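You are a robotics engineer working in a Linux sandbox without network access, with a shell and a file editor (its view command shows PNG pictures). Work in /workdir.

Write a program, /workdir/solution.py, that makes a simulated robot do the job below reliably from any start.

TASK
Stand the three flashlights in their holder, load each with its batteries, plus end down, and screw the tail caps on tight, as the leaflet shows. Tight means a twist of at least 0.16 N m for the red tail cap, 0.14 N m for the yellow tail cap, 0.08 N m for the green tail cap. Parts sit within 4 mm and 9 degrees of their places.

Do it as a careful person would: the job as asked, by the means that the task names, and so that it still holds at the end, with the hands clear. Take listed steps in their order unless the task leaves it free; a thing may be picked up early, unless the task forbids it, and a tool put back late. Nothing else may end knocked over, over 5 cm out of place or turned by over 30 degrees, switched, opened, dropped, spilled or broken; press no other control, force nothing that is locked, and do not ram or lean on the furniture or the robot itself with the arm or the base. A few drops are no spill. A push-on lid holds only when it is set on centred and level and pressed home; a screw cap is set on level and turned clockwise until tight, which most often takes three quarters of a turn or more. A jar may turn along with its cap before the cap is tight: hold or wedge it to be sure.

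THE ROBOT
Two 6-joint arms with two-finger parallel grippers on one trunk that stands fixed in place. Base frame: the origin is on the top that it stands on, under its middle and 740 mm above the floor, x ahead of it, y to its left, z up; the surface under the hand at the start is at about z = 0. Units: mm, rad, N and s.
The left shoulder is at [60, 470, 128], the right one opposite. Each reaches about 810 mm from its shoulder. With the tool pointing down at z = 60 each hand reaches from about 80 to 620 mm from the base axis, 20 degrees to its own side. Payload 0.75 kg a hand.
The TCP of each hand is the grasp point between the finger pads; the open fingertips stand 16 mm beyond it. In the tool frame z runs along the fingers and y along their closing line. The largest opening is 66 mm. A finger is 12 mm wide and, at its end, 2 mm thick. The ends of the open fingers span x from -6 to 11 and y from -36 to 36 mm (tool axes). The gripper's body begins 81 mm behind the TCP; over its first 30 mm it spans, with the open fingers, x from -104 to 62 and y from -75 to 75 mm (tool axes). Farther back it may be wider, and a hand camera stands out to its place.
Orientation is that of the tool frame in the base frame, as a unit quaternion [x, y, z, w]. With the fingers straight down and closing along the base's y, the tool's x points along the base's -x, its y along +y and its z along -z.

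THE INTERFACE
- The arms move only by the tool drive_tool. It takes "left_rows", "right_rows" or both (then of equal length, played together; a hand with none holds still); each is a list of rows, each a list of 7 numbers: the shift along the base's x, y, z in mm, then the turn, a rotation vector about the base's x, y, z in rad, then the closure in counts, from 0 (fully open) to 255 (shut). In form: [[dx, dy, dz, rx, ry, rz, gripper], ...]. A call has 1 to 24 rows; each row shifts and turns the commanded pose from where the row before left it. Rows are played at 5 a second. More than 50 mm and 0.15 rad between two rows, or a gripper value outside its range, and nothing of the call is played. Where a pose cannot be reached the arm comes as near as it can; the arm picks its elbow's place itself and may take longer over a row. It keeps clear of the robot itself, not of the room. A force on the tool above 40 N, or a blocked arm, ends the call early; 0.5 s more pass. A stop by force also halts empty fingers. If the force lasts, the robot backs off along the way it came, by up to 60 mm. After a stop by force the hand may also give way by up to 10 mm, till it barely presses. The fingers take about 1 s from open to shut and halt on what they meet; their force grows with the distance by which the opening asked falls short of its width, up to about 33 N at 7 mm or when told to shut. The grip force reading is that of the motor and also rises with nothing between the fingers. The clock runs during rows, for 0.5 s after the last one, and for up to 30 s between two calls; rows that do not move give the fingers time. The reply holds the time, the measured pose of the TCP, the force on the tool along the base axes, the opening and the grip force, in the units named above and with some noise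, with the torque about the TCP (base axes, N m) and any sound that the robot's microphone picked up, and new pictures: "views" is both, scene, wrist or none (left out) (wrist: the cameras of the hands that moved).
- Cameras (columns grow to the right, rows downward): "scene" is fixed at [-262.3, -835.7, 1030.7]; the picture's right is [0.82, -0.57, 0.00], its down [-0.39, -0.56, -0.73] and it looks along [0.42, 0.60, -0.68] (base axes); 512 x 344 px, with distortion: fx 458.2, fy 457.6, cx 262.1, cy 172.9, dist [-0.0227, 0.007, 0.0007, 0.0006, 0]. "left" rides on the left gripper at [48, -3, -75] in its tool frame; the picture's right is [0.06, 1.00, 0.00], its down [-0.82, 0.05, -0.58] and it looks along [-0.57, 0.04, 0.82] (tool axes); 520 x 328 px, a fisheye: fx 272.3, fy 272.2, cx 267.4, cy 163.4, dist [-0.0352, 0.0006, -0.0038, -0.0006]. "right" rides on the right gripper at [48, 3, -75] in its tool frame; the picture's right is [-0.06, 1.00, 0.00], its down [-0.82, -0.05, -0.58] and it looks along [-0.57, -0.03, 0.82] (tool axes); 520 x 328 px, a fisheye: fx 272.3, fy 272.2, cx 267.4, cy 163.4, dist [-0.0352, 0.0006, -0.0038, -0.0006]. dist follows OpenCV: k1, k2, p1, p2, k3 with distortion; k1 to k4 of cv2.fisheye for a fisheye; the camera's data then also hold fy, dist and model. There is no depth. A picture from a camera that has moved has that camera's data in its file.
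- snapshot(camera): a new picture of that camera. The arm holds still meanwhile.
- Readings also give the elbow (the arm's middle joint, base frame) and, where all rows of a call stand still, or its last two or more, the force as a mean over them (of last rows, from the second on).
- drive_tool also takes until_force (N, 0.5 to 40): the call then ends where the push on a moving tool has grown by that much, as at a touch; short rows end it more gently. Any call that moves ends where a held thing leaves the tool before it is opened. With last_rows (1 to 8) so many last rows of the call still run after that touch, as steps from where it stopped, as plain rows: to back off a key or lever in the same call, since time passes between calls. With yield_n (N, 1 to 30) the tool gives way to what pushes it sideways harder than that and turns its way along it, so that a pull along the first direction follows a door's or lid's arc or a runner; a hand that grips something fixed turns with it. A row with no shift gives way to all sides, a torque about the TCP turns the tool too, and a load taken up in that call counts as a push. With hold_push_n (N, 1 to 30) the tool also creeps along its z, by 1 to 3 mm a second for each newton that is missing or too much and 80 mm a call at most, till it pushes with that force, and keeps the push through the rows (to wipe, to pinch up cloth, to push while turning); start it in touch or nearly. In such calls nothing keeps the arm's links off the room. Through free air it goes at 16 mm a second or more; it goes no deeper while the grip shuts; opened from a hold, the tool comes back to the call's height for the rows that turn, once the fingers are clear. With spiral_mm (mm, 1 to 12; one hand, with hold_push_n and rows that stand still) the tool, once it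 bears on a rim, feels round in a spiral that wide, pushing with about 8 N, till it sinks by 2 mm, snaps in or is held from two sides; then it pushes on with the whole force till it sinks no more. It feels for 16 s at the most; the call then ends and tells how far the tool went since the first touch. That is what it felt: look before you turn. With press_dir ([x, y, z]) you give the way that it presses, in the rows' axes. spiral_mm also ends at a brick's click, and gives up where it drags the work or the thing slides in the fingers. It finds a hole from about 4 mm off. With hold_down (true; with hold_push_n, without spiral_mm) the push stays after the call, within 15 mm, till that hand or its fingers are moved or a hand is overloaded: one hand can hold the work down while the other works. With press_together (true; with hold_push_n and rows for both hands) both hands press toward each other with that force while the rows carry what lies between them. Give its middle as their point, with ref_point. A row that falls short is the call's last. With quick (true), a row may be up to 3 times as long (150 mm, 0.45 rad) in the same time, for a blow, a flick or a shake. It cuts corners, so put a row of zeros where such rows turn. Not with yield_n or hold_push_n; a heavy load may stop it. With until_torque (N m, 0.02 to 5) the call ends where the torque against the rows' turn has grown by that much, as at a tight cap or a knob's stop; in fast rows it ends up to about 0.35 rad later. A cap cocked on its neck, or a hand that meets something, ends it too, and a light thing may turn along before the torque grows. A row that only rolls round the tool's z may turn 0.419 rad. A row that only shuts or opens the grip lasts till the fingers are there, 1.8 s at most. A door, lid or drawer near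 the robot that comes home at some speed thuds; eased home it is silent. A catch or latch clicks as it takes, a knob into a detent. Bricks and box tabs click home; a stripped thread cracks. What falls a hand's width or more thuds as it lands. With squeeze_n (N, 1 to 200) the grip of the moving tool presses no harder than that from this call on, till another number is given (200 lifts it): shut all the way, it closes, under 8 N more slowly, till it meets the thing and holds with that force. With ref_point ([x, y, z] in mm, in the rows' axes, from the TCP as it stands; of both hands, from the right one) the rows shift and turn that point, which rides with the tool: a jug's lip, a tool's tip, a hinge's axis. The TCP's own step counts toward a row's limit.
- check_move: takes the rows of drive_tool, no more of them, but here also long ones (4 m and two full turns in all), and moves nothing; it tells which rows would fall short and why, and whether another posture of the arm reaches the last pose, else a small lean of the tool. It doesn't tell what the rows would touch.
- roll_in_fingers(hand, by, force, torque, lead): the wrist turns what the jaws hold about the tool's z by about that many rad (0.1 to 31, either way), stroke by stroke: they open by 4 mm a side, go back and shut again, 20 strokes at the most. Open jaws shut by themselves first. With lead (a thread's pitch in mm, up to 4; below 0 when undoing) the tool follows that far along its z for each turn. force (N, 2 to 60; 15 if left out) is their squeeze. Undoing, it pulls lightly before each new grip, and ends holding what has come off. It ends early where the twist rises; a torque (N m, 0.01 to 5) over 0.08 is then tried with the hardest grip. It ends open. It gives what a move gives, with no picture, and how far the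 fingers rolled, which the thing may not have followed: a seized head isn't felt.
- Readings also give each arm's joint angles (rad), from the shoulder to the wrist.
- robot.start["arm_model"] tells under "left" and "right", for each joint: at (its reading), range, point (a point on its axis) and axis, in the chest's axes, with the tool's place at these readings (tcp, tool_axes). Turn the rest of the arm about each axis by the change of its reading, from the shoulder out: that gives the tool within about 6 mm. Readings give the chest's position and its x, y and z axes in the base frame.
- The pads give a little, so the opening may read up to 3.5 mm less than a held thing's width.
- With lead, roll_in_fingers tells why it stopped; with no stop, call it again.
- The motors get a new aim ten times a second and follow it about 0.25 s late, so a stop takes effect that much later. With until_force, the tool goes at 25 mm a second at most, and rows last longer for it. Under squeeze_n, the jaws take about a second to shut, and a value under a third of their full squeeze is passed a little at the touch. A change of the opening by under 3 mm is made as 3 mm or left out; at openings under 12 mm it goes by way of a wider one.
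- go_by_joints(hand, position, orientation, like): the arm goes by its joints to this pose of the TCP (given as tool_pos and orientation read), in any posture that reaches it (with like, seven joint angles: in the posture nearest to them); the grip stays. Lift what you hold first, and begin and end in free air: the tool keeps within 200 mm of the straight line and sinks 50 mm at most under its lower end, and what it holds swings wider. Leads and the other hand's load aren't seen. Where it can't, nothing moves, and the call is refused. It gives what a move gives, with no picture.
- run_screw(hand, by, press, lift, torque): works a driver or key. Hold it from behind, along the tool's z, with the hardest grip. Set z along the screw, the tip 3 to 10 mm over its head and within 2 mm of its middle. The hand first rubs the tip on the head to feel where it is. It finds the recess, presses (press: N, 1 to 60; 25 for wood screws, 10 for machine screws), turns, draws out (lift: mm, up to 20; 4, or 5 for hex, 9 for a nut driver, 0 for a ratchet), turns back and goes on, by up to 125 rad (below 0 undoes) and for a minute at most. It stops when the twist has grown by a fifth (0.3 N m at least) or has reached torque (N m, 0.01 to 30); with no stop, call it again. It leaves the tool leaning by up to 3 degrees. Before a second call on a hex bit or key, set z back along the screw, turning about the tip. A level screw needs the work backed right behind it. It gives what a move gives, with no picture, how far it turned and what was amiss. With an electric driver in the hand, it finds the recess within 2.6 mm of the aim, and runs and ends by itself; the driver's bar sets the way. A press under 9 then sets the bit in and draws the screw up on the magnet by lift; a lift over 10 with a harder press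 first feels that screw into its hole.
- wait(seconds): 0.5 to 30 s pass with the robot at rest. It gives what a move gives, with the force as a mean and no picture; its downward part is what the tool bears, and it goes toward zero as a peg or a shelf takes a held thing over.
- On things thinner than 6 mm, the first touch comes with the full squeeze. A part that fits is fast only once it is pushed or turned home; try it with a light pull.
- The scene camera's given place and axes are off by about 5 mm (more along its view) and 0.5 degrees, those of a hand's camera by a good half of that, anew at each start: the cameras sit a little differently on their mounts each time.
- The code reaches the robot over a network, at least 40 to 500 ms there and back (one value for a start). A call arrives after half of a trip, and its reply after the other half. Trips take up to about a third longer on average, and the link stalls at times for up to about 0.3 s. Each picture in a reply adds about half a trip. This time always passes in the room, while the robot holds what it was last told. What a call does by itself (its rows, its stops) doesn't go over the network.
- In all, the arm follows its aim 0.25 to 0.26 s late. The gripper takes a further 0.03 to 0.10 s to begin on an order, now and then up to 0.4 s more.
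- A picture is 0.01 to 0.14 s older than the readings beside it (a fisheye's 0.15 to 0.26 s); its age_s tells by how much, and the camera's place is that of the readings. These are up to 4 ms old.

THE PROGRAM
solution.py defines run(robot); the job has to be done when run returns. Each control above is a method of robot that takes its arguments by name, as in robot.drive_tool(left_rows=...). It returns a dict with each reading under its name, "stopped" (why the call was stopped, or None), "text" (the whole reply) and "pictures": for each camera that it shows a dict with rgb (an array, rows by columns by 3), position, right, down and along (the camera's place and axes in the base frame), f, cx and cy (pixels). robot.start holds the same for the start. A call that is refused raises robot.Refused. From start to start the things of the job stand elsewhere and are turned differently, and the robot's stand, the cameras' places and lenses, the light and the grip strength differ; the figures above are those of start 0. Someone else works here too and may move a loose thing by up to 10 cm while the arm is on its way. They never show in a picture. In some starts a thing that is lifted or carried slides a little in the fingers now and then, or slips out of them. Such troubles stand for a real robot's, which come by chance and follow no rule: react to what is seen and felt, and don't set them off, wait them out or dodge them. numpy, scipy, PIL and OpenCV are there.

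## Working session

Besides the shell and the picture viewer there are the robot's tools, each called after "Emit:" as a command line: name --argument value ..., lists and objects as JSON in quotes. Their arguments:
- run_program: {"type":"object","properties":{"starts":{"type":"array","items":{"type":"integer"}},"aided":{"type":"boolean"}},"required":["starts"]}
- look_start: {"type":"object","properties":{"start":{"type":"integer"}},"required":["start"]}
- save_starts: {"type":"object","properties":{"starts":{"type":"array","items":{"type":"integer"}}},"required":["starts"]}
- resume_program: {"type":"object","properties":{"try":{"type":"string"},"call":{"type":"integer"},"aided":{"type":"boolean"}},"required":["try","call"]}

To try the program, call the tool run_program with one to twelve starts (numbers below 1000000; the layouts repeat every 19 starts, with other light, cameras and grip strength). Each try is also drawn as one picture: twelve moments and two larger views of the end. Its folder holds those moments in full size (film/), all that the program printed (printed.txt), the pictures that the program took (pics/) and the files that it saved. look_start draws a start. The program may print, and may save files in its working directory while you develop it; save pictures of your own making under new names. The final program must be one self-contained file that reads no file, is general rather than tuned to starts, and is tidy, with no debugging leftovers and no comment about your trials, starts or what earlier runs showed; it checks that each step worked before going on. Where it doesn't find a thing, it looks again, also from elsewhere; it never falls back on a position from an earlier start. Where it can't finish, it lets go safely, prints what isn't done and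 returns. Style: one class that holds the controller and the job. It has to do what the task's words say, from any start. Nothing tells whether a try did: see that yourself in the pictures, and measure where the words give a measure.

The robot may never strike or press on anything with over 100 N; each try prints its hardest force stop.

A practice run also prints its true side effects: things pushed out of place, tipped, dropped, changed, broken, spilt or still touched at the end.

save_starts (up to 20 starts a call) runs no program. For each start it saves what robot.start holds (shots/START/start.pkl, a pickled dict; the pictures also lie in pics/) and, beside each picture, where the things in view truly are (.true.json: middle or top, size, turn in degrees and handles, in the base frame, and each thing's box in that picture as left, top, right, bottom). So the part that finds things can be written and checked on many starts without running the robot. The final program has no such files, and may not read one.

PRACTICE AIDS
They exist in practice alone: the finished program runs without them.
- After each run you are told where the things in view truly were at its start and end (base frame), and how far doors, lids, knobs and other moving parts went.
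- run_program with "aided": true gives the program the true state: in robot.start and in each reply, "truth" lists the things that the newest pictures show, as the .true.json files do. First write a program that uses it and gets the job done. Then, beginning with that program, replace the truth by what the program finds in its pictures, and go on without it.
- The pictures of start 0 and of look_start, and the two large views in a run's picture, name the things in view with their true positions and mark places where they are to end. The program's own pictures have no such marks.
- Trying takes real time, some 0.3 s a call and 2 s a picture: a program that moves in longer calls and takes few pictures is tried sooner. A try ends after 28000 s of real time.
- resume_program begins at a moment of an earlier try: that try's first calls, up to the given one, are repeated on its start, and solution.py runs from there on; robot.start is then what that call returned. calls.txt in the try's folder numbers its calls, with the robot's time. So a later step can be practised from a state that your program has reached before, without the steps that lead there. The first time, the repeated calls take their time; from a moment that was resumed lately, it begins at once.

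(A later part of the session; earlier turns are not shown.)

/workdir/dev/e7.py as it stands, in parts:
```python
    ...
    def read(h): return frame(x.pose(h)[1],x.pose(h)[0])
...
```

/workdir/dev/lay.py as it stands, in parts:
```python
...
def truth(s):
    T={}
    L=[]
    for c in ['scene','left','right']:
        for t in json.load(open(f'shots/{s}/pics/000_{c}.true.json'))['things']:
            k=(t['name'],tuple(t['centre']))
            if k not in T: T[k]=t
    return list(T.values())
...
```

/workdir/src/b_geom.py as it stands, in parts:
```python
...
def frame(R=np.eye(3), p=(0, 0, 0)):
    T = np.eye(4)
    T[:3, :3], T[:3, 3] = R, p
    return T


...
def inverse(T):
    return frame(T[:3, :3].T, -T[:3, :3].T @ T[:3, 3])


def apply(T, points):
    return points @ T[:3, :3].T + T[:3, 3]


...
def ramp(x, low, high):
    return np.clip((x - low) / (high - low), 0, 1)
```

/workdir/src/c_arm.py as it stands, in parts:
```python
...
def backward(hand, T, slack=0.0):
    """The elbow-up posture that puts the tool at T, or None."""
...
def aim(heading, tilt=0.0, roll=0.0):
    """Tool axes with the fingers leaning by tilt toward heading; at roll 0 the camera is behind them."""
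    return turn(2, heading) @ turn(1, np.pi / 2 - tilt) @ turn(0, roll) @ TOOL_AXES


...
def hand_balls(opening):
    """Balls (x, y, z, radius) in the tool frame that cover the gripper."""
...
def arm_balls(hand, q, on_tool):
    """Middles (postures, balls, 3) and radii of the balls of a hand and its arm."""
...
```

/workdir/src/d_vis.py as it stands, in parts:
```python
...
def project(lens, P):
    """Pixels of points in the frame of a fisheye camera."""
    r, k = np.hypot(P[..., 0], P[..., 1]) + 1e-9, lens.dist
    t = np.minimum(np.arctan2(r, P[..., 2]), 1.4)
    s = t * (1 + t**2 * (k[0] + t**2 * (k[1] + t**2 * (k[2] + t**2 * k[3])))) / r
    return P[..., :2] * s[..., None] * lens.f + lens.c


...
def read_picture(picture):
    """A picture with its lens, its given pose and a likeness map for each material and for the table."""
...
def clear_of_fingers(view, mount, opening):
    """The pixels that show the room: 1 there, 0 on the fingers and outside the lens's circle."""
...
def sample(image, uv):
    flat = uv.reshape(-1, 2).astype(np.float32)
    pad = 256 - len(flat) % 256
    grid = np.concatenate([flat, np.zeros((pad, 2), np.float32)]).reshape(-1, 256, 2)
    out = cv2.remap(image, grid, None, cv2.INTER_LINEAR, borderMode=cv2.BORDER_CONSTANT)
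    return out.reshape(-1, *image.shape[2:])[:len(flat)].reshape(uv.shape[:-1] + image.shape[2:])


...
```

```bash
cd /workdir && cat dev/e7.py dev/base.py dev/lay.py; cat dev/dv.py
```

```text
def run(robot):
    x=X(robot); out=[]; rng=np.random.default_rng(0)
    A={h:Bag(cmd=backward(h,frame(x.cmd[h][1],x.cmd[h][0])),bias=np.zeros(6),side=np.zeros(6),sure=np.zeros(6,bool),band=np.array([2,15,8,3,4,3])*1e-3) for h in SIDE}
    def read(h): return frame(x.pose(h)[1],x.pose(h)[0])
    for h in SIDE: A[h].q=backward(h,read(h))
    def play(h,path,still=0,learn=True):
        a=A[h]; side=a.side.copy(); P=[]; prev=a.q
        for q in path:
            side=np.clip(side+(q-prev)/0.0012,-1,1); prev=q; a.cmd=q+a.bias+side*a.band; P.append(fk(h,a.cmd))
        x.rows(h,P,still=still); q=backward(h,read(h),0.3); moved=q-a.q; d=a.cmd-q
        sure=(moved*side>0.003)&(np.abs(side)==1)
        side=np.where(sure,side,np.clip((d-a.bias)/a.band,-1,1)); bias=d-side*a.band
        if learn:
            flip=sure&(side*a.side<-0.9)
            a.band=np.clip(a.band+flip*0.15*(bias-a.bias)*side,0.001,0.04); bias=d-side*a.band
        a.q,a.side,a.bias=q,side,bias
    def glide(h,G,step=6,still=0,tip=np.zeros(3),learn=True):
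        T=read(h); w=lg(G[:3,:3]@T[:3,:3].T); w*=max(0,1-0.006/(np.linalg.norm(w)+1e-9)); p0=apply(T,tip); p1=apply(G,tip)
        n=int(max(np.ceil(np.linalg.norm(p1-p0)/step),np.ceil(np.linalg.norm(w)/(step*0.004))))
        path=[]
        for i in range(1,n+1):
            R=rv(w*i/n)@T[:3,:3]; path.append(backward(h,frame(R,p0+(p1-p0)*i/n-R@tip),0.2))
        play(h,path,still,learn); T=read(h)
        return np.concatenate([apply(T,tip)-p1,lg(T[:3,:3]@G[:3,:3].T)*1e3])
    try:
        for h in SIDE: glide(h,frame(p=[0,0,90])@read(h),20,learn=False)
        for k in range(16):
            h=('left','right')[k%2]
            while 1:
                tilt=rng.choice([0,0,0.5,1.05]); y=rng.uniform(120,330)*SIDE[h]; xx=rng.uniform(250,400); az=np.arctan2(y-470*SIDE[h],xx-60)+rng.normal()*0.5
                G=frame(aim(az,tilt,rng.normal()*0.3),[xx,y,290])
                if all(backward(h,frame(p=[0,0,z])@G) is not None for z in(-20,50)): break
            q1=backward(h,frame(p=[0,0,45])@G); q0=A[h].q; n=int(np.abs(q1-q0).max()/0.04)+3
            play(h,[q0+(q1-q0)*i/n for i in range(1,n+1)],2,False)
            still=k//2%2; E=[]
            tip=np.array([0,0,30.])
            for z in (25,10,4):
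                G=frame(p=[*rng.normal(size=2)*z/12,0])@G
                E.append(glide(h,frame(p=[0,0,z])@G,still=still,tip=tip))
            for i in range(4):
                if np.hypot(*E[-1][:2])<0.6: break
                E.append(glide(h,frame(p=[0,0,min(4+E[-1][2],4)-0.5])@G,still=still,tip=tip))
            E.append(glide(h,G,still=still,tip=tip)); E.append(glide(h,frame(p=[0,0,-15])@G,still=still,tip=tip))
            x.call('wait',seconds=3); E.append(np.concatenate([apply(read(h),tip)-apply(G,tip)+[0,0,15],[0,0,0]]))
            print(h[0],tilt,still,' '.join(f'({np.hypot(*e[:2]):.1f} {e[2]:.1f} {np.linalg.norm(e[3:]):.0f})' for e in E),(A[h].band*1e3).round())
            glide(h,frame(p=[0,0,40])@G,20)
    finally:
        pickle.dump(out,open('log.pkl','wb'))
import numpy as np, cv2, pickle, time
from scipy.spatial.transform import Rotation as Rot
SIDE={'left':1.0,'right':-1.0}
Z=np.array([0.,0,1])
def rx(a): c,s=np.cos(a),np.sin(a); return np.array([[1,0,0],[0,c,-s],[0,s,c]])
def ry(a): c,s=np.cos(a),np.sin(a); return np.array([[c,0,s],[0,1,0],[-s,0,c]])
def rz(a): c,s=np.cos(a),np.sin(a); return np.array([[c,-s,0],[s,c,0],[0,0,1]])
def rv(v): return Rot.from_rotvec(v).as_matrix()
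def lg(R): return Rot.from_matrix(R).as_rotvec()
C=np.array([[0,0,1.],[0,1,0],[-1,0,0]])
def canon(hand,j):
    s=-SIDE[hand]
    return np.array([s*j[0],j[1],j[3],s*j[4],j[5],s*j[6]])
def uncanon(hand,q):
    s=-SIDE[hand]
    return [s*q[0],q[1],0.0,q[2],s*q[3],q[4],s*q[5]]
LO=np.array([-3.054,-1.815,0.035,-3.054,-1.833,-3.054]); HI=np.array([3.054,1.222,3.107,3.054,2.199,3.054])
def fk(hand,q):
    sh=np.array([60,470*SIDE[hand],128.])
    A=rz(q[0]); el=sh+A@ry(q[1])@np.array([59.55,0,300])
    B=A@ry(q[1]+q[2]-np.pi/2); wr=el+300*B[:,0]
    R=B@rx(q[3])@ry(q[4])@rx(q[5])@C
    return wr+199.7*R[:,2],R
def ik(hand,p,R):
    sh=np.array([60,470*SIDE[hand],128.]); w=p-199.7*R[:,2]-sh
    q0=np.arctan2(w[1],w[0]); r=np.hypot(w[0],w[1]); d=np.hypot(r,w[2]); a=np.hypot(59.55,300); b=300
    if d>a+b-0.5 or d<100: return []
    up=np.arctan2(r,w[2])-np.arccos((a*a+d*d-b*b)/(2*a*d))
    q1=up-np.arctan2(59.55,300)
    f=np.array([r-a*np.sin(up),w[2]-a*np.cos(up)]); pit=np.arctan2(-f[1],f[0]); q2=pit-q1+np.pi/2
    M=(rz(q0)@ry(pit)).T@R@C.T
    out=[]
    for s in(1,-1):
        q4=s*np.arccos(np.clip(M[0,0],-1,1))
        q3=np.arctan2(s*M[1,0],-s*M[2,0]); q5=np.arctan2(s*M[0,1],s*M[0,2])
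        q=np.array([q0,q1,q2,q3,q4,q5])
        if np.all(q>LO)and np.all(q<HI): out.append(q)
    return out
def tool(az,tilt=0,roll=0):
    """fingers lean by tilt toward azimuth az; roll 0: camera on the lower/near side"""
    return rz(az)@ry(np.pi/2-tilt)@rx(roll)@C
class X:
    def __init__(s,robot):
        s.r=robot; s.last=robot.start; s.log=[('start',{},robot.start)]
        s.cmd={h:s.pose(h) for h in SIDE}; s.grip={h:0 for h in SIDE}
    def pose(s,h): return np.array(s.last[h+'_tool_pos'],float),Rot.from_quat(s.last[h+'_orientation']).as_matrix()
    def q(s,h): return canon(h,s.last[h+'_joint angles'])
    def call(s,name,tag=None,**k):
        r=getattr(s.r,name)(**k)
        if 'left_tool_pos' in r: s.last=r
        s.log.append((name,dict(k,tag=tag,cmd={h:(v[0].copy(),v[1].copy()) for h,v in s.cmd.items()}),r)); return r
    def rows(s,h,poses,grip=None,tag=None,still=0,**k):
        if grip is not None: s.grip[h]=grip
        rows=[]; p0,R0=s.cmd[h]
        for p,R in poses:
            rows.append([*map(float,p-p0),*map(float,lg(R@R0.T)),s.grip[h]]); p0,R0=p,R
        rows+= [[0,0,0,0,0,0,s.grip[h]]]*still
        s.cmd[h]=(p0,R0)
        for i in range(0,len(rows),24):
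            kk=dict(k)
            if i+24<len(rows): kk.pop('views',None)
            r=s.call('drive_tool',tag,**{h+'_rows':rows[i:i+24]},**kk)
            if r['stopped']: print('STOP',tag,r['stopped']); break
        return r
    def line(s,h,p,R=None,step=40,ang=0.12,**k):
        p0,R0=s.cmd[h]; p=np.array(p,float); R=R0 if R is None else R; w=lg(R@R0.T)
        n=int(max(1,np.ceil(np.linalg.norm(p-p0)/step),np.ceil(np.linalg.norm(w)/ang)))
        return s.rows(h,[(p0+(p-p0)*i/n,rv(w*i/n)@R0) for i in range(1,n+1)],**k)
    def joint(s,h,p,R,**k):
        p=np.array(p,float)
        q0=min(ik(h,*s.cmd[h]),key=lambda q:np.abs(q-s.q(h)).sum()); sol=ik(h,p,R)
        if not sol: print('no ik',h,p); return None
        q1=min(sol,key=lambda q:np.abs(q-q0).sum())
        for n in range(1,200):
            P=[fk(h,q0+(q1-q0)*i/n) for i in range(n+1)]
            if all(np.linalg.norm(a[0]-b[0])<45 and np.linalg.norm(lg(a[1]@b[1].T))<0.14 for a,b in zip(P,P[1:])): break
        return s.rows(h,P[1:],**k)
    def snap(s,h,tag=None): return s.call('snapshot',tag,camera=h)
    def save(s): pickle.dump(s.log,open('log.pkl','wb'))
def look(target,az,tilt,dist,roll=0):
    """TCP pose whose camera sees target 15 deg off tool z at distance dist"""
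    R=tool(az,tilt,roll); d=R@np.array([-np.sin(0.3),0,np.cos(0.3)])
    return np.array(target,float)-dist*d-R@np.array([48,0,-75.]),R
def show(ims,name='v/a.png',cols=2,f=1.5):
    ims=[cv2.resize(np.ascontiguousarray(i),None,fx=f,fy=f,interpolation=cv2.INTER_CUBIC) for i in ims]
    h=max(i.shape[0] for i in ims); w=max(i.shape[1] for i in ims)
    ims=[np.pad(i,((0,h-i.shape[0]),(0,w-i.shape[1]),(0,0))) for i in ims]
    while len(ims)%cols: ims.append(ims[0]*0)
    cv2.imwrite(name,np.vstack([np.hstack(ims[i:i+cols]) for i in range(0,len(ims),cols)])[...,::-1])
import pickle, numpy as np, cv2, json, glob
def truth(s):
    T={}
    L=[]
    for c in ['scene','left','right']:
        for t in json.load(open(f'shots/{s}/pics/000_{c}.true.json'))['things']:
            k=(t['name'],tuple(t['centre']))
            if k not in T: T[k]=t
    return list(T.values())
if __name__=='__main__':
  tiles=[]
  for s in range(20):
    im=np.full((300,480,3),255,np.uint8)
    P=lambda x,y:(int(240-y*0.4),int(280-x*0.4))
    for t in truth(s):
        n=t['name']; c=t['centre']; sz=t['size']; a=np.radians(t['yaw'])
        col=(0,0,255) if 'red' in n else (0,180,220) if 'yellow' in n else (0,160,0) if 'green' in n else (255,0,0) if 'cell' in n else (90,90,90)
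        R=np.array([[np.cos(a),-np.sin(a)],[np.sin(a),np.cos(a)]])
        if 'cell' in n: sz=[sz[0],sz[2]]
        pts=np.array([P(*(np.array(c[:2])+R@np.array([i*sz[0]/2,j*sz[1]/2]))) for i,j in[(-1,-1),(1,-1),(1,1),(-1,1)]])
        if 'cap' in n: cv2.circle(im,P(*c[:2]),int(sz[0]*0.2),col,1)
        elif n.endswith('flashlight'): cv2.circle(im,P(*c[:2]),int(sz[0]*0.2),col,-1)
        else: cv2.polylines(im,[pts],True,col,1)
        if 'holder' in n: cv2.line(im,P(*c[:2]),P(*(np.array(c[:2])+R@[130,0])),(0,160,0),2)
    for y in(470,-470): cv2.circle(im,P(60,y),20,(0,0,0),2)
    cv2.circle(im,P(0,0),10,(0,0,0),2)
    cv2.putText(im,str(s),(5,20),0,0.7,(0,0,0),2); cv2.rectangle(im,(0,0),(479,299),(0,0,0),1)
    tiles.append(im)
    print(s,'; '.join(f"{t['name'].replace('flashlight','F')} {int(t['centre'][0])},{int(t['centre'][1])},{int(t['yaw'])}" for t in sorted(truth(s),key=lambda t:t['name']) if 'cell' not in t['name']))
  cv2.imwrite('v/lay.png',np.vstack([np.hstack(tiles[i*4:i*4+4]) for i in range(5)]))
import sys; sys.path.insert(0,'/workdir/dev')
from base import *
from vis import *
from scipy.optimize import least_squares
np.set_printoptions(suppress=True,linewidth=200,precision=2)
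def views(run):
    L=pickle.load(open(f'/workdir/runs/{run}/log.pkl','rb')); out=[]; last=L[0][2]
    for n,k,r in L:
        if 'left_tool_pos' in r: last=r
        if n=='snapshot':
            h=k['camera']
            if h=='scene': continue
            p=r['pictures'][h]; v=read_picture(p); v.raw=p['rgb']; v.hand=h; v.tag=k['tag']; v.last=last; v.q=canon(h,last[h+'_joint angles']); v.truth=r.get('truth'); v.cmd=k['cmd'][h]
            m=np.ones(v.rgb.shape[:2],np.uint8); m[:3]=0; m[-3:]=0; m[:,:3]=0; m[:,-3:]=0
            yy,xx=np.mgrid[:328,:520]; m[np.hypot(xx-267,yy-163)>255]=0
            cv2.fillPoly(m,[np.array([(0,150),(185,92),(190,140),(125,328),(0,328)]),np.array([(520,155),(340,95),(340,140),(400,328),(520,328)])],0)
            v.clear=m.astype(np.float32); out.append(v)
    return out
def draw(v,edges,f=3,offs=None):
    im=cv2.resize(v.raw,None,fx=f,fy=f,interpolation=cv2.INTER_CUBIC)
    for i,e in enumerate(edges):
        for j,u in enumerate(e.uv):
            c=(0,255,255)
            if offs is not None:
                o,q=offs[i]; c=(0,255,0) if q[j]>0.2 and abs(o[j])<0.7 else (255,0,255)
            cv2.circle(im,tuple(np.round(((u+0.5)*f-0.5)*16).astype(int)),14,c,-1,cv2.LINE_AA,4)
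    return im
def flat(x,y,yaw,z=0): return frame(rz(np.radians(yaw)),[x,y,z])
def bundle(V,model,p0,sig,sched=(10,8,6,4,3,2,2),coarse=True,csig=(10,10,10,.06,.06,.06)):
    """model(p) -> list of (parts, world pose); fits p and the cameras (v.T)"""
    p0=np.array(p0,float); p=p0.copy(); n=len(p); sig=np.array(sig,float)
    for v in V:
        if not hasattr(v,'d'): v.d=np.zeros(6)
    def bodies(v,M,d): Ti=inverse(v.pose@nudge(d)); return [(a,Ti@T) for a,T in M]
    if coarse:
        M=model(p)
        for v in V:
            B=bodies(v,M,v.d); E=[contour(v,B,i) for i in range(len(B))]
            e=Bag(**{k:np.concatenate([getattr(x,k) for x in E]) for k in('uv','normal','inner')})
            s,_=best_shift(v,e,36); c=e.uv.mean(0); a,b=unproject(v.lens,np.array([c,c+s])); v.d[3:]+=np.cross(b,a)
    for reach in sched:
        M=model(p); obs=[]
        for v in V:
            B=bodies(v,M,v.d); o=[]
            for i in range(len(B)):
                e=contour(v,B,i)
                if len(e.uv)<3: continue
                off,q=find_edges(v,e,reach); o.append((i,e,off,q))
            obs.append(o)
        def res(v,o,M,d):
            B=bodies(v,M,d); r=[np.zeros(0)]
            for i,e,off,q in o:
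                pts=edge_points(B[i][0],inverse(B[i][1])[:3,3])[0][e.which]
                r.append(((project(v.lens,apply(B[i][1],pts))-e.uv)*e.normal).sum(1)-off)
            return np.concatenate(r)
        Ms=[model(p+0.01*np.eye(n)[k]) for k in range(n)]
        Js=[]
        for j,(v,o) in enumerate(zip(V,obs)):
            r=res(v,o,M,v.d); J=np.zeros((len(r),n+6*len(V)))
            for k in range(n): J[:,k]=(res(v,o,Ms[k],v.d)-r)/0.01
            for k in range(6): h=1e-2 if k<3 else 1e-5; J[:,n+6*j+k]=(res(v,o,M,v.d+h*np.eye(6)[k])-r)/h
            Js.append((J,r,np.concatenate([np.zeros(0)]+[q for *_,q in o])))
        J,r,q=(np.concatenate(a) for a in zip(*Js))
        x0=np.concatenate([p-p0]+[v.d for v in V]); pr=1/np.concatenate([sig]+[csig]*len(V))**2
        dx=np.zeros(len(x0))
        for it in range(8):
            w=q*(q>0.1)/(1+((r+J@dx)/(reach/4))**2)**2/0.5**2
            A=J.T@(w[:,None]*J)+np.diag(pr); dx=-np.linalg.solve(A,J.T@(w*r)+pr*x0)
        p+=dx[:n]
        for j,v in enumerate(V): v.d=v.d+dx[n+6*j:n+6*j+6]; v.T=v.pose@nudge(v.d); v.obs=obs[j]
    rr=(r+J@dx)[q>0.2]; print('n',len(r),'good',len(rr),'mad',np.median(np.abs(rr)).round(3))
    return p,np.sqrt(np.diag(np.linalg.inv(A)))[:n]
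def drawv(v,f=1.6): return draw(v,[o[1] for o in v.obs],f,[(o[2],o[3]) for o in v.obs])
```

View /workdir/v/lay.png

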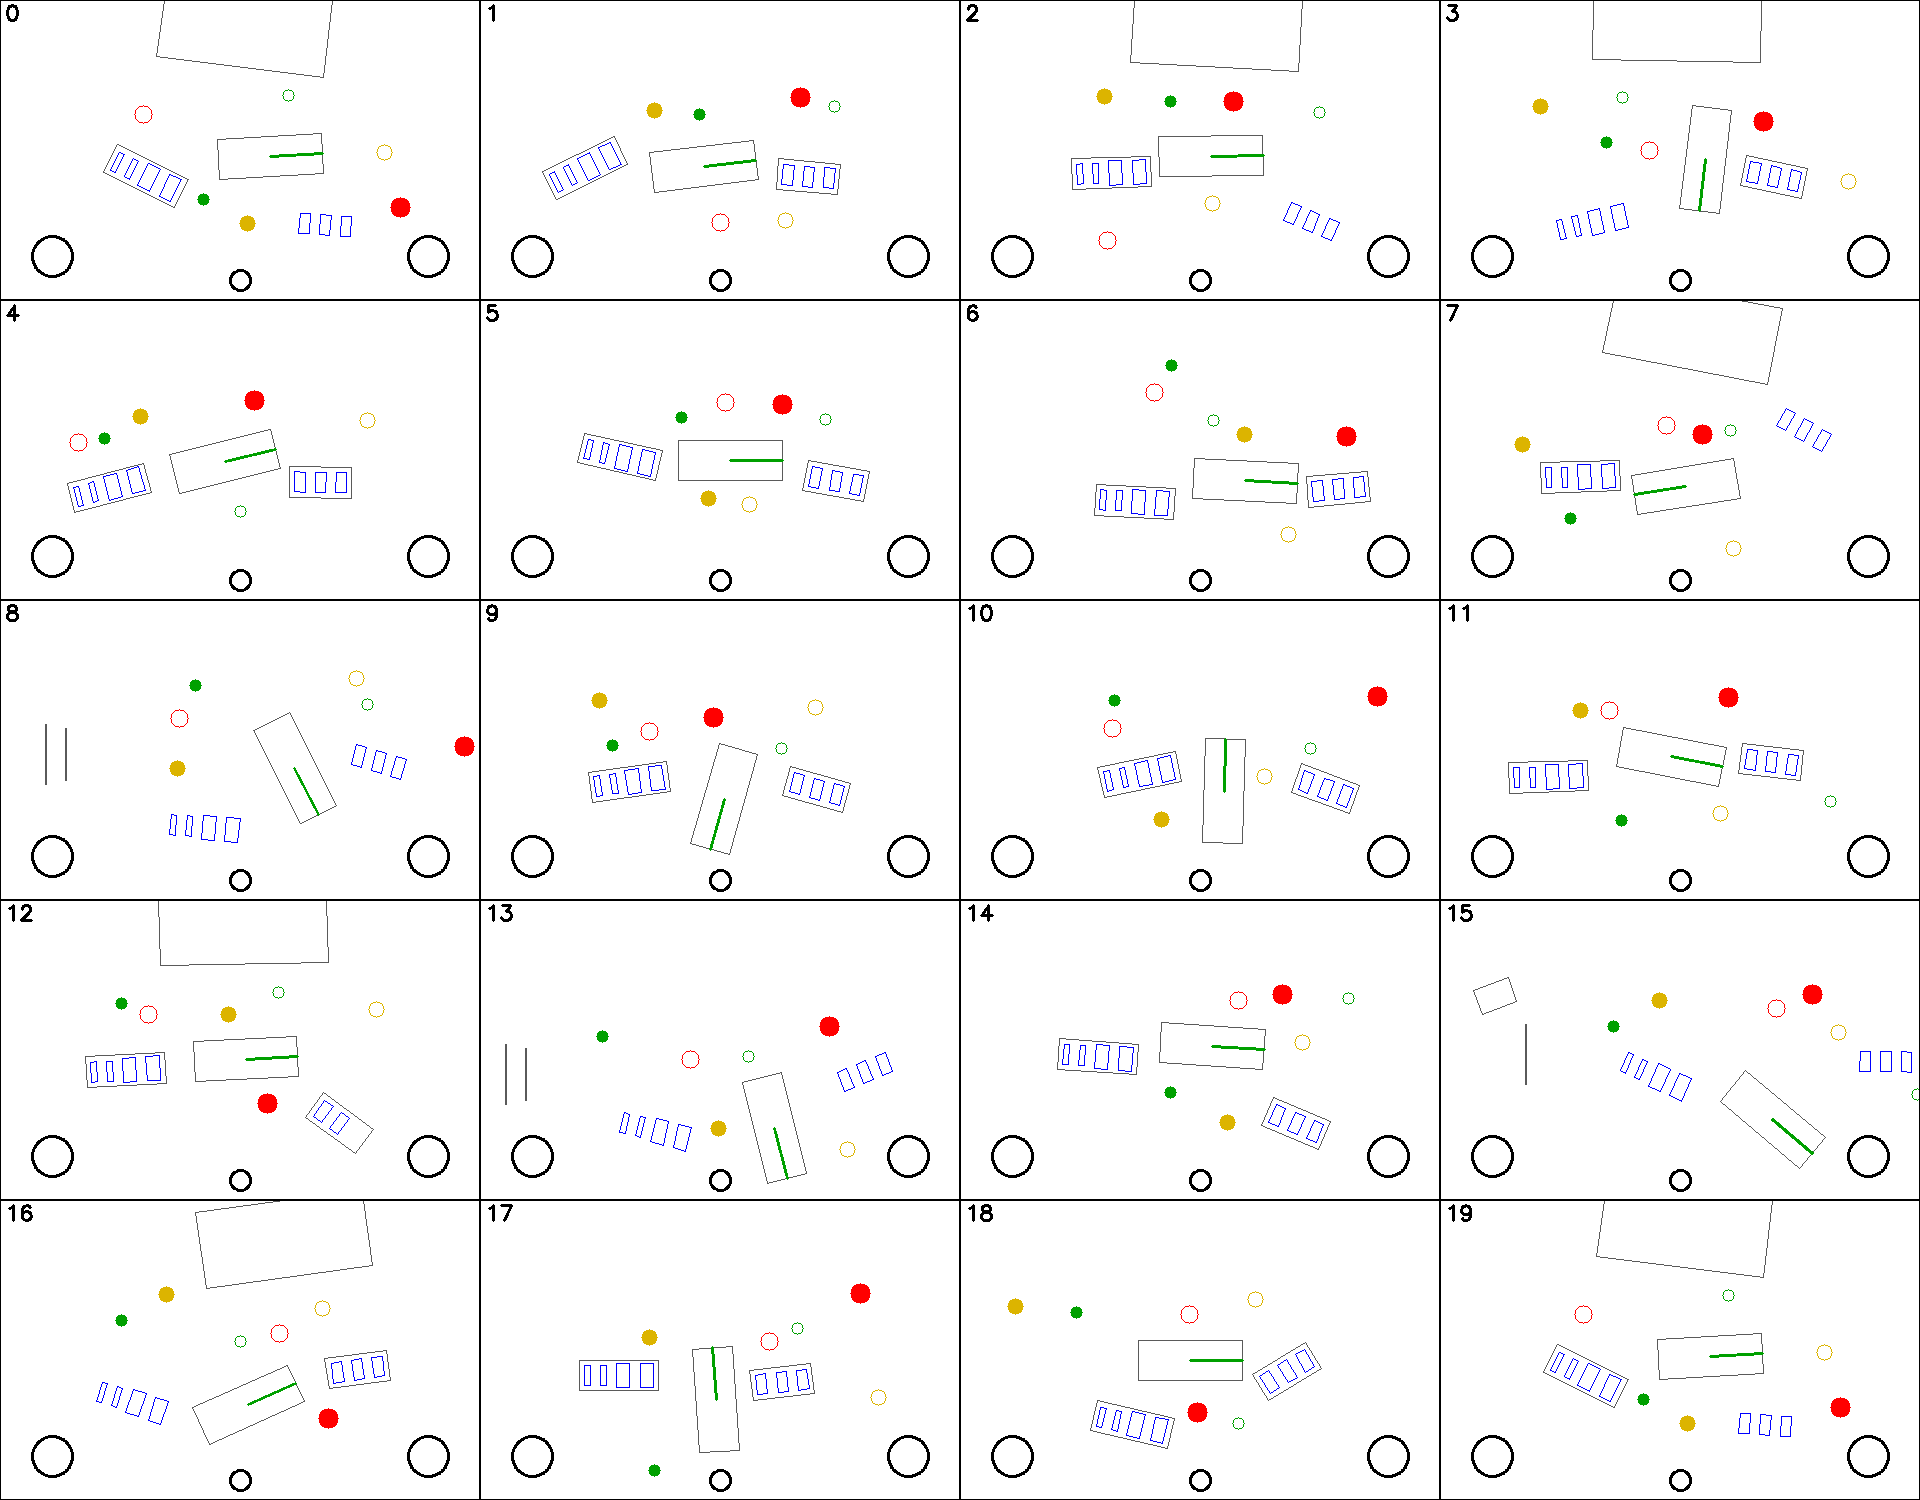

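View /workdir/start0/pics/000_scene.png

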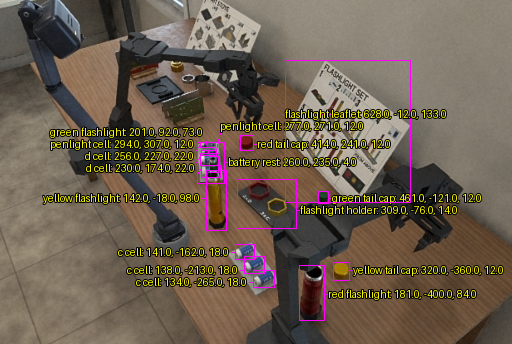

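```bash
cd /workdir && python - <<'E'
import pickle,json,numpy as np
S=pickle.load(open('shots/0/start.pkl','rb'))
print(S.keys())
for k,p in S['pictures'].items(): print(k,{a:(b if a!='rgb' else b.shape) for a,b in p.items()})
import sys; sys.path.insert(0,'dev')
from lay import truth
for t in truth(0): print(t)
L=pickle.load(open('runs/008_start5/log.pkl','rb'))
for n,k,r in L[:6]: print(n, list(r.keys()))
for n,k,r in L[1:3]: print(r['text'])
E
ls runs/008_start5 runs/008_start5/pics | head -30; cat dev/e5.py
```

```text
dict_keys(['stopped', 'text', 'time', 'left_tool_pos', 'left_orientation', 'left_contact_force', 'left_moment', 'left_opening', 'left_finger_force', 'left_joint angles', 'left_elbow', 'right_tool_pos', 'right_orientation', 'right_contact_force', 'right_moment', 'right_opening', 'right_finger_force', 'right_joint angles', 'right_elbow', 'chest position', 'chest axes', 'pictures', 'arm_model'])
scene {'position': array([-262.3, -835.7, 1030.7]), 'right': array([ 0.821 , -0.5709,  0.    ]), 'down': array([-0.3886, -0.5589, -0.7325]), 'along': array([ 0.4182,  0.6014, -0.6807]), 'f': 458.2, 'cx': 262.1, 'cy': 172.9, 'fy': 457.6, 'dist': array([-0.0227,  0.007 ,  0.0007,  0.0006,  0.    ]), 'model': 'radial', 'age_s': 0.073, 'rgb': (344, 512, 3)}
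right {'position': array([ 348.8, -466.9,  281.6]), 'right': array([0.0569, 0.9984, 0.0012]), 'down': array([ 0.8227, -0.0476,  0.5665]), 'along': array([ 0.5657, -0.0313, -0.824 ]), 'f': 272.3, 'cx': 267.4, 'cy': 163.4, 'fy': 272.2, 'dist': array([-0.0352,  0.0006, -0.0038, -0.0006]), 'model': 'fisheye', 'age_s': 0.205, 'rgb': (328, 520, 3)}
left {'position': array([287.2, 115.4, 288.4]), 'right': array([-0.0605,  0.9981,  0.0125]), 'down': array([0.8217, 0.0427, 0.5684]), 'along': array([ 0.5668,  0.0447, -0.8227]), 'f': 272.3, 'cx': 267.4, 'cy': 163.4, 'fy': 272.2, 'dist': array([-0.0352,  0.0006, -0.0038, -0.0006]), 'model': 'fisheye', 'age_s': 0.154, 'rgb': (328, 520, 3)}
{'name': 'flashlight holder', 'centre': [309.0, -76.0, 14.0], 'size': [260.0, 100.0, 28.0], 'yaw': -87.0, 'tilt': 0, 'foot_top_z': [0.0, 28.0], 'box': [237, 179, 296, 228]}
{'name': 'red flashlight', 'centre': [181.0, -400.0, 84.0], 'size': [52.0, 60.0, 168.0], 'yaw': -123.0, 'tilt': 0, 'foot_top_z': [0.0, 168.0], 'box': [299, 265, 324, 320]}
{'name': 'd cell', 'centre': [256.0, 227.0, 22.0], 'size': [33.0, 33.0, 61.0], 'yaw': -116.0, 'tilt': 90, 'foot_top_z': [4.0, 39.0], 'box': [200, 153, 219, 165]}
{'name': 'd cell', 'centre': [230.0, 174.0, 22.0], 'size': [33.0, 33.0, 61.0], 'yaw': -116.0, 'tilt': 90, 'foot_top_z': [4.0, 39.0], 'box': [201, 165, 220, 177]}
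{'name': 'yellow flashlight', 'centre': [142.0, -18.0, 98.0], 'size': [44.0, 51.0, 196.0], 'yaw': 9.0, 'tilt': 0, 'foot_top_z': [0.0, 196.0], 'box': [206, 170, 226, 230]}
{'name': 'c cell', 'centre': [141.0, -162.0, 18.0], 'size': [26.0, 26.0, 50.0], 'yaw': -94.0, 'tilt': 90, 'foot_top_z': [4.0, 31.0], 'box': [235, 244, 254, 259]}
{'name': 'c cell', 'centre': [138.0, -213.0, 18.0], 'size': [26.0, 26.0, 50.0], 'yaw': -94.0, 'tilt': 90, 'foot_top_z': [4.0, 31.0], 'box': [244, 256, 264, 273]}
{'name': 'c cell', 'centre': [134.0, -265.0, 18.0], 'size': [26.0, 26.0, 50.0], 'yaw': -94.0, 'tilt': 90, 'foot_top_z': [4.0, 31.0], 'box': [253, 270, 274, 287]}
{'name': 'green flashlight', 'centre': [201.0, 92.0, 73.0], 'size': [30.0, 35.0, 147.0], 'yaw': 47.0, 'tilt': 0, 'foot_top_z': [0.0, 147.0], 'box': [209, 156, 218, 172]}
{'name': 'penlight cell', 'centre': [294.0, 307.0, 12.0], 'size': [14.0, 14.0, 50.0], 'yaw': -116.0, 'tilt': 90, 'foot_top_z': [4.0, 20.0], 'box': [200, 142, 215, 147]}
{'name': 'penlight cell', 'centre': [277.0, 271.0, 12.0], 'size': [14.0, 14.0, 50.0], 'yaw': -116.0, 'tilt': 90, 'foot_top_z': [4.0, 20.0], 'box': [201, 150, 216, 155]}
{'name': 'red tail cap', 'centre': [414.0, 241.0, 12.0], 'size': [49.0, 49.0, 24.0], 'yaw': 117.0, 'tilt': 0, 'foot_top_z': [0.0, 24.0], 'box': [240, 135, 253, 150]}
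{'name': 'yellow tail cap', 'centre': [320.0, -360.0, 12.0], 'size': [41.0, 41.0, 24.0], 'yaw': -141.0, 'tilt': 0, 'foot_top_z': [0.0, 24.0], 'box': [333, 262, 349, 280]}
{'name': 'green tail cap', 'centre': [461.0, -121.0, 12.0], 'size': [30.0, 30.0, 24.0], 'yaw': -170.0, 'tilt': 0, 'foot_top_z': [0.0, 24.0], 'box': [318, 191, 328, 203]}
{'name': 'battery rest', 'centre': [260.0, 235.0, 4.0], 'size': [198.0, 76.0, 8.0], 'yaw': -116.0, 'tilt': 0, 'foot_top_z': [0.0, 8.0], 'box': [197, 142, 224, 183]}
{'name': 'flashlight leaflet', 'centre': [628.0, -12.0, 133.0], 'size': [420.0, 193.0, 265.0], 'yaw': -97.0, 'tilt': 0, 'foot_top_z': [0.0, 265.0], 'box': [285, 60, 410, 202]}
start ['stopped', 'text', 'time', 'left_tool_pos', 'left_orientation', 'left_contact_force', 'left_moment', 'left_opening', 'left_finger_force', 'left_joint angles', 'left_elbow', 'right_tool_pos', 'right_orientation', 'right_contact_force', 'right_moment', 'right_opening', 'right_finger_force', 'right_joint angles', 'right_elbow', 'chest position', 'chest axes', 'truth', 'pictures', 'arm_model']
drive_tool ['stopped', 'text', 'time', 'left_tool_pos', 'left_orientation', 'left_contact_force', 'left_moment', 'left_opening', 'left_finger_force', 'left_joint angles', 'left_elbow', 'right_tool_pos', 'right_orientation', 'right_contact_force', 'right_moment', 'right_opening', 'right_finger_force', 'right_joint angles', 'right_elbow', "left joints allow a turn about the tool's z of", 'chest position', 'chest axes', 'truth', 'pictures']
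drive_tool ['stopped', 'text', 'time', 'left_tool_pos', 'left_orientation', 'left_contact_force', 'left_moment', 'left_opening', 'left_finger_force', 'left_joint angles', 'left_elbow', 'right_tool_pos', 'right_orientation', 'right_contact_force', 'right_moment', 'right_opening', 'right_finger_force', 'right_joint angles', 'right_elbow', "right joints allow a turn about the tool's z of", 'chest position', 'chest axes', 'truth', 'pictures']
drive_tool ['stopped', 'text', 'time', 'left_tool_pos', 'left_orientation', 'left_contact_force', 'left_mean force', 'left_moment', 'left_opening', 'left_finger_force', 'left_joint angles', 'left_elbow', 'right_tool_pos', 'right_orientation', 'right_contact_force', 'right_mean force', 'right_moment', 'right_opening', 'right_finger_force', 'right_joint angles', 'right_elbow', "left joints allow a turn about the tool's z of", 'chest position', 'chest axes', 'truth', 'pictures']
drive_tool ['stopped', 'text', 'time', 'left_tool_pos', 'left_orientation', 'left_contact_force', 'left_mean force', 'left_moment', 'left_opening', 'left_finger_force', 'left_joint angles', 'left_elbow', 'right_tool_pos', 'right_orientation', 'right_contact_force', 'right_mean force', 'right_moment', 'right_opening', 'right_finger_force', 'right_joint angles', 'right_elbow', "right joints allow a turn about the tool's z of", 'chest position', 'chest axes', 'truth', 'pictures']
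drive_tool ['stopped', 'text', 'time', 'left_tool_pos', 'left_orientation', 'left_contact_force', 'left_moment', 'left_opening', 'left_finger_force', 'left_joint angles', 'left_elbow', 'right_tool_pos', 'right_orientation', 'right_contact_force', 'right_moment', 'right_opening', 'right_finger_force', 'right_joint angles', 'right_elbow', "right joints allow a turn about the tool's z of", 'chest position', 'chest axes', 'truth', 'pictures']
time: 0.8
left_tool_pos: [322.6, 145.4, 252.5]
left_orientation: [0.0, 1.0, 0.003, -0.002]
left_contact_force: [-5.2, 7.7, -4.0]
left_moment: [-0.11, -0.04, 0.01]
left_opening: 66.0
left_finger_force: 0.2
left_joint angles: [0.892, 0.215, 0.0, 1.208, -0.002, 1.726, 0.89]
left_elbow: [136.9, 375.0, 408.0]
right_tool_pos: [332.5, -122.4, 238.3]
right_orientation: [-0.001, 1.0, -0.005, -0.003]
right_contact_force: [-1.3, -0.8, -1.7]
right_moment: [0.13, -0.08, 0.0]
right_opening: 66.0
right_finger_force: 0.0
right_joint angles: [0.906, 0.307, 0.0, 1.126, 0.0, 1.724, 0.904]
right_elbow: [151.1, -354.2, 396.0]
left joints allow a turn about the tool's z of: [3.84, -2.094]
chest position: [-0.2, 0.2, 127.9]
chest axes: [[1.0, 0.0, 0.0], [0.0, 1.0, 0.0], [0.0, 0.0, 1.0]]
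time: 1.7
left_tool_pos: [322.8, 145.4, 254.0]
left_orientation: [0.0, 1.0, 0.003, -0.002]
left_contact_force: [-4.9, 7.2, -4.8]
left_moment: [-0.18, -0.08, -0.03]
left_opening: 66.0
left_finger_force: 0.0
left_joint angles: [0.892, 0.216, 0.0, 1.203, -0.002, 1.731, 0.89]
left_elbow: [136.9, 375.0, 408.0]
right_tool_pos: [332.2, -122.9, 281.2]
right_orientation: [-0.001, 1.0, -0.003, -0.002]
right_contact_force: [-6.9, -7.7, -5.1]
right_moment: [0.14, -0.07, -0.02]
right_opening: 66.0
right_finger_force: 0.1
right_joint angles: [0.906, 0.34, 0.0, 0.925, 0.0, 1.881, 0.904]
right_elbow: [156.1, -347.0, 390.9]
right joints allow a turn about the tool's z of: [2.094, -3.84]
chest position: [-0.2, 0.2, 127.9]
chest axes: [[1.0, 0.0, 0.0], [0.0, 1.0, 0.0], [0.0, 0.0, 1.0]]
runs/008_start5:
calls.txt
film
film.png
log.pkl
pics
printed.txt
solution.py

runs/008_start5/pics:
000_left.json
000_left.png
000_right.json
000_right.png
000_scene.json
000_scene.png
009_right.json
009_right.png
015_right.json
015_right.png
019_right.json
019_right.png
022_right.json
022_right.png
026_right.json
026_right.png
031_right.json
031_right.png
035_right.json
035_right.png

def run(robot):
    x=X(robot); rng=np.random.default_rng(1)
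    T={}; cells=[]
    def take(tr):
        for t in tr:
            if 'cell' in t['name']:
                if not any(np.linalg.norm(np.subtract(t['centre'],c['centre']))<5 for c in cells): cells.append(t)
            else: T[t['name']]=t
    take(robot.start['truth'])
    pole=[(*p,26) for p in np.linspace([20,0,50],[-160,0,600],20)]
    def world(h):
        posts=[(10,0,50,90)]+[(*T[c+' flashlight']['centre'][:2],32,T[c+' flashlight']['size'][2]) for c in('red','yellow','green')]
        o='left' if h=='right' else 'right'; P,r=arm_balls(o,x.q(o),hand_balls(66))
        return Bag(floor=35,posts=np.array(posts,float),boxes=[(frame(p=[660,-100,0]),np.array([130,400,270])),(frame(p=[400,700,0]),np.array([250,320,90]))],balls=np.vstack([pole,np.column_stack([P[0],r])]))
    def go(h,q,**k):
        q0=backward(h,frame(x.cmd[h][1],x.cmd[h][0]),0.1)
        path=find_path(h,q0,q,hand_balls(66),world(h),None,rng)
        if path is None: print('no path'); return False
        P=[]
        for a,b in zip(path,path[1:]):
            for n in range(1,200):
                Q=[fk(h,a+(b-a)*i/n) for i in range(n+1)]
                if all(np.linalg.norm(a[0]-b[0])<45 and np.linalg.norm(lg(a[1]@b[1].T))<0.14 for a,b in zip(Q,Q[1:])): break
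            P+=Q[1:]+[Q[-1]]
        x.rows(h,P,still=2)
        return True
    park={h:backward(h,frame(aim(0),[300,470*SIDE[h],330])) for h in SIDE}
    try:
        for h in SIDE: x.line(h,x.cmd[h][0]+[0,0,40])
        for h in SIDE: go(h,park[h])
        for h in ('right','left'):
            jobs=[]
            for n,t in T.items():
                c=np.array(t['centre'])
                if (c[1]>-50)!=(h=='left'): continue
                if n.endswith('flashlight'): jobs+=[(n,c,0.9,1.6,190,260,0.5)]*3+[(n,c*[1,1,2],0,1.0,130,170,0.3)]*3+[(n,c*[1,1,1.8],1.1,1.7,130,170,0.35)]+[(n,c*[1,1,0.3],0.8,1.3,150,200,0.4)]
                elif 'cap' in n: jobs+=[(n,c,0,1.1,150,190,0.3)]*4
            seen=set()
            for t in cells:
                c=np.array(t['centre'])
                if (c[1]>-50)==(h=='left') and t['name'] not in seen: seen.add(t['name']); jobs+=[(t['name'],c,0,1.0,150,200,0.35)]*5
            for n,c,t0,t1,d0,d1,off in jobs:
                for k in range(600):
                    R=tool(rng.uniform(-3.14,3.14),rng.uniform(t0,t1),rng.choice([0,np.pi])+rng.normal()*0.3); d=R@np.array([-np.sin(off),0,np.cos(off)])
                    q=backward(h,frame(R,c-rng.uniform(d0,d1)*d-R@np.array([48,0,-75.])))
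                    if q is None or clearance(h,q,hand_balls(66),world(h))[0]<25: continue
                    if go(h,q): take(x.snap(h,n)['truth']); break
            go(h,park[h])
    finally:
        x.save()
```

```bash
cd /workdir && cat > dev/lib.py <<'E'
import sys,pickle,json,glob,time
exec(''.join(open('/workdir/src/'+f).read() for f in sorted(__import__('os').listdir('/workdir/src')) if f.endswith('.py')))
np.set_printoptions(suppress=True,linewidth=200,precision=2)
def show(ims,name='v/a.png',cols=2,f=1.5):
    ims=[cv2.resize(np.ascontiguousarray(i),None,fx=f,fy=f,interpolation=cv2.INTER_CUBIC) for i in ims]
    h=max(i.shape[0] for i in ims); w=max(i.shape[1] for i in ims)
    ims=[np.pad(i,((0,h-i.shape[0]),(0,w-i.shape[1]),(0,0))) for i in ims]
    while len(ims)%cols: ims.append(ims[0]*0)
    cv2.imwrite(name,np.vstack([np.hstack(ims[i:i+cols]) for i in range(0,len(ims),cols)])[...,::-1])
E
cat > dev/cover.py <<'E'
from lib import *
from lay import truth
print([ (s,[t['foot_top_z'][0] for t in truth(s) if 'holder' in t['name']]) for s in range(20)])
S=pickle.load(open('shots/0/start.pkl','rb')); h='left'
v=read_picture(S['pictures'][h]); T=frame(Rotation.from_quat(S[h+'_orientation']).as_matrix(),S[h+'_tool_pos']); M=inverse(T)@v.pose
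clear=cv2.erode(clear_of_fingers(v,M,66),np.ones((9,9),np.uint8))
show([(S['pictures'][h]['rgb']*(0.4+0.6*clear_of_fingers(v,M,66)[...,None])).astype(np.uint8)],cols=1,f=2)
G=np.array([(x,y,0) for x in range(0,581,30) for y in range(-30,661,30) if np.hypot(x-60,y-470)>130 and np.hypot(x,y)>110],float)
def cover(T):
    C=inverse(T@M); out=[]
    for pts in ([(30,0,10),(-30,0,10),(0,30,10),(0,-30,10)],[(0,0,0),(0,0,100),(0,0,190),(20,20,0),(-20,-20,0)]):
        P=apply(C,G[:,None]+np.array(pts)); ok=(sample(clear,project(v.lens,P))>0.99).all(1)&(P[...,2]>0).all(1)
        d=np.linalg.norm(P[:,0],axis=1); el=(T@M)[2,3]/d
        out.append(ok*ramp(272/d,0.4,0.56)*(ramp(el,0.5,0.7) if len(pts)==4 else ramp(el,0.99,0.93)))
    return np.concatenate(out)
rng=np.random.default_rng(0); cand=[]
for i in range(30000):
    p=np.array([rng.integers(10,46)*10,rng.integers(5,62)*10,rng.integers(26,40)*10]); tilt=rng.integers(-6,6)*0.1; roll=rng.integers(-14,15)*0.2
    R=aim(np.arctan2(p[1]-470,p[0]-60),tilt,roll); T=frame(R,p); q=backward(h,T,-0.08)
    if q is None: continue
    P,r=arm_balls(h,q,hand_balls(66)); P=P[0]
    top=np.clip(200+2.2*(P[:,0]-470),200,280)
    if (P[:,2]-r-top)[:-5].min()<40 or (np.linalg.norm(P[:,None]-POLE[:,:3],axis=2)-POLE[:,3]-r[:,None]).min()<60: continue
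    cand.append((p,tilt,roll,cover(T),q))
C=np.array([c[3] for c in cand]); print(C.shape)
w=np.concatenate([np.ones(len(G)),np.ones(len(G))*0.6])*np.tile(np.where(G[:,1]<0,0.5,1),2)
val=lambda s:(np.minimum(s,1)+0.5*np.minimum(s,2)+0.1*np.minimum(s,3))@w/w.sum()
for n in (6,7,8):
    sel=[]
    for it in range(n*5):
        if len(sel)==n: sel.pop(0)
        sel.append(int(np.argmax(val(C[sel].sum(0)+C))))
    s=C[sel].sum(0); N=len(G); print(n,val(s),(s[:N]>0.7).mean(),(s[N:]>0.7).mean(),(s[:N]>1.5).mean(),(s[N:]>1.5).mean())
    for k in sel: print('  ',cand[k][0],round(cand[k][1],1),round(cand[k][2],1),cand[k][4])
    print(G[s[:N]<0.4][:,:2].tolist(),G[s[N:]<0.4][:,:2].tolist())
E
PYTHONPATH=dev python dev/cover.py
```

```text
Traceback (most recent call last):
  File "/workdir/dev/cover.py", line 1, in <module>
    from lib import *
  File "/workdir/dev/lib.py", line 2, in <module>
    exec(''.join(open('/workdir/src/'+f).read() for f in sorted(__import__('os').listdir('/workdir/src')) if f.endswith('.py')))
    ~~~~^^^^^^^^^^^^^^^^^^^^^^^^^^^^^^^^^^^^^^^^^^^^^^^^^^^^^^^^^^^^^^^^^^^^^^^^^^^^^^^^^^^^^^^^^^^^^^^^^^^^^^^^^^^^^^^^^^^^^^^^
  File "<string>", line 10, in <module>
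ModuleNotFoundError: No module named 'cv2'
```

```bash
cd /workdir && echo $PYTHONPATH; python dev/cover.py
```

```text
[(0, [0.0]), (1, [0.0]), (2, [0.0]), (3, [0.0]), (4, [0.0]), (5, [0.0]), (6, [0.0]), (7, [0.0]), (8, [0.0]), (9, [0.0]), (10, [0.0]), (11, [0.0]), (12, [0.0]), (13, [0.0]), (14, [0.0]), (15, [0.0]), (16, [0.0]), (17, [0.0]), (18, [0.0]), (19, [0.0])]
(14764, 820)
6 1.9426545186310737 0.975609756097561 0.8317073170731707 0.7853658536585366 0.47560975609756095
   [410 350 330] 0.1 2.4 [-0.33  0.03  1.19  0.    1.82  2.4 ]
   [270 340 300] -0.1 -1.0 [-0.55 -0.28  1.63 -0.    1.89 -1.  ]
   [280 260 350] 0.0 0.6 [-0.76 -0.1   1.27 -0.    1.97  0.6 ]
   [230 580 330] 0.5 2.2 [ 0.57 -0.78  1.93  0.    1.49  2.2 ]
   [450 230 350] 0.5 2.4 [-0.55  0.07  1.15  0.    1.42  2.4 ]
   [350 390 330] -0.1 -2.4 [-0.27 -0.07  1.32 -0.    2.   -2.4 ]
[[0.0, 630.0], [0.0, 660.0]] [[0.0, 210.0], [0.0, 300.0], [0.0, 330.0], [0.0, 600.0], [0.0, 630.0], [0.0, 660.0], [30.0, 600.0], [30.0, 630.0], [30.0, 660.0], [60.0, 120.0], [60.0, 630.0], [60.0, 660.0], [90.0, 90.0], [90.0, 120.0], [90.0, 660.0], [120.0, -30.0], [120.0, 0.0], [120.0, 30.0], [120.0, 60.0], [120.0, 90.0], [150.0, -30.0], [150.0, 0.0], [150.0, 30.0], [150.0, 60.0], [180.0, -30.0], [390.0, 210.0], [420.0, 180.0], [420.0, 210.0], [540.0, 210.0], [570.0, 180.0], [570.0, 210.0]]
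7 2.047231308685144 1.0 0.9048780487804878 0.848780487804878 0.5853658536585366
   [430 380 320] 0.1 2.4 [-0.24  0.06  1.19 -0.    1.79  2.4 ]
   [320 410 340] 0.1 -1.0 [-0.23 -0.31  1.51 -0.    1.83 -1.  ]
   [300 290 340] -0.1 0.6 [-0.64 -0.07  1.27 -0.    2.04  0.6 ]
   [190 600 360] 0.3 2.4 [ 0.79 -0.66  1.71  0.    1.79  2.4 ]
   [350 300 300] 0.2 1.8 [-0.53 -0.19  1.55 -0.    1.58  1.8 ]
   [350 390 330] -0.1 -2.4 [-0.27 -0.07  1.32 -0.    2.   -2.4 ]
   [290 120 350] 0.5 -2.4 [-0.99 -0.07  1.32 -0.    1.39 -2.4 ]
[] [[0.0, 180.0], [0.0, 210.0], [0.0, 300.0], [0.0, 330.0], [30.0, 330.0], [120.0, -30.0], [510.0, 420.0], [540.0, 420.0], [570.0, 300.0], [570.0, 390.0], [570.0, 420.0], [570.0, 450.0]]
8 2.1208516326969336 0.9975609756097561 0.9439024390243902 0.9341463414634147 0.6731707317073171
   [430 350 350] 0.1 2.4 [-0.31  0.13  0.98  0.    1.92  2.4 ]
   [320 400 300] -0.1 -0.8 [-0.26 -0.21  1.56  0.    1.89 -0.8 ]
   [300 290 340] -0.1 0.6 [-0.64 -0.07  1.27 -0.    2.04  0.6 ]
   [230 580 330] 0.5 2.2 [ 0.57 -0.78  1.93  0.    1.49  2.2 ]
   [440 110 360] 0.5 2.6 [-0.76  0.39  0.65 -0.    1.6   2.6 ]
   [270 420 320] 0.1 -2.2 [-0.23 -0.49  1.73 -0.    1.8  -2.2 ]
   [310 220 340] 0.0 0.2 [-0.79  0.06  1.12  0.    1.97  0.2 ]
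   [250 440 320] 0.3 2.2 [-0.16 -0.69  1.87 -0.    1.66  2.2 ]
[] [[0.0, 180.0], [0.0, 210.0], [0.0, 240.0], [0.0, 600.0], [0.0, 630.0], [30.0, 600.0], [60.0, 120.0], [570.0, 300.0]]
```

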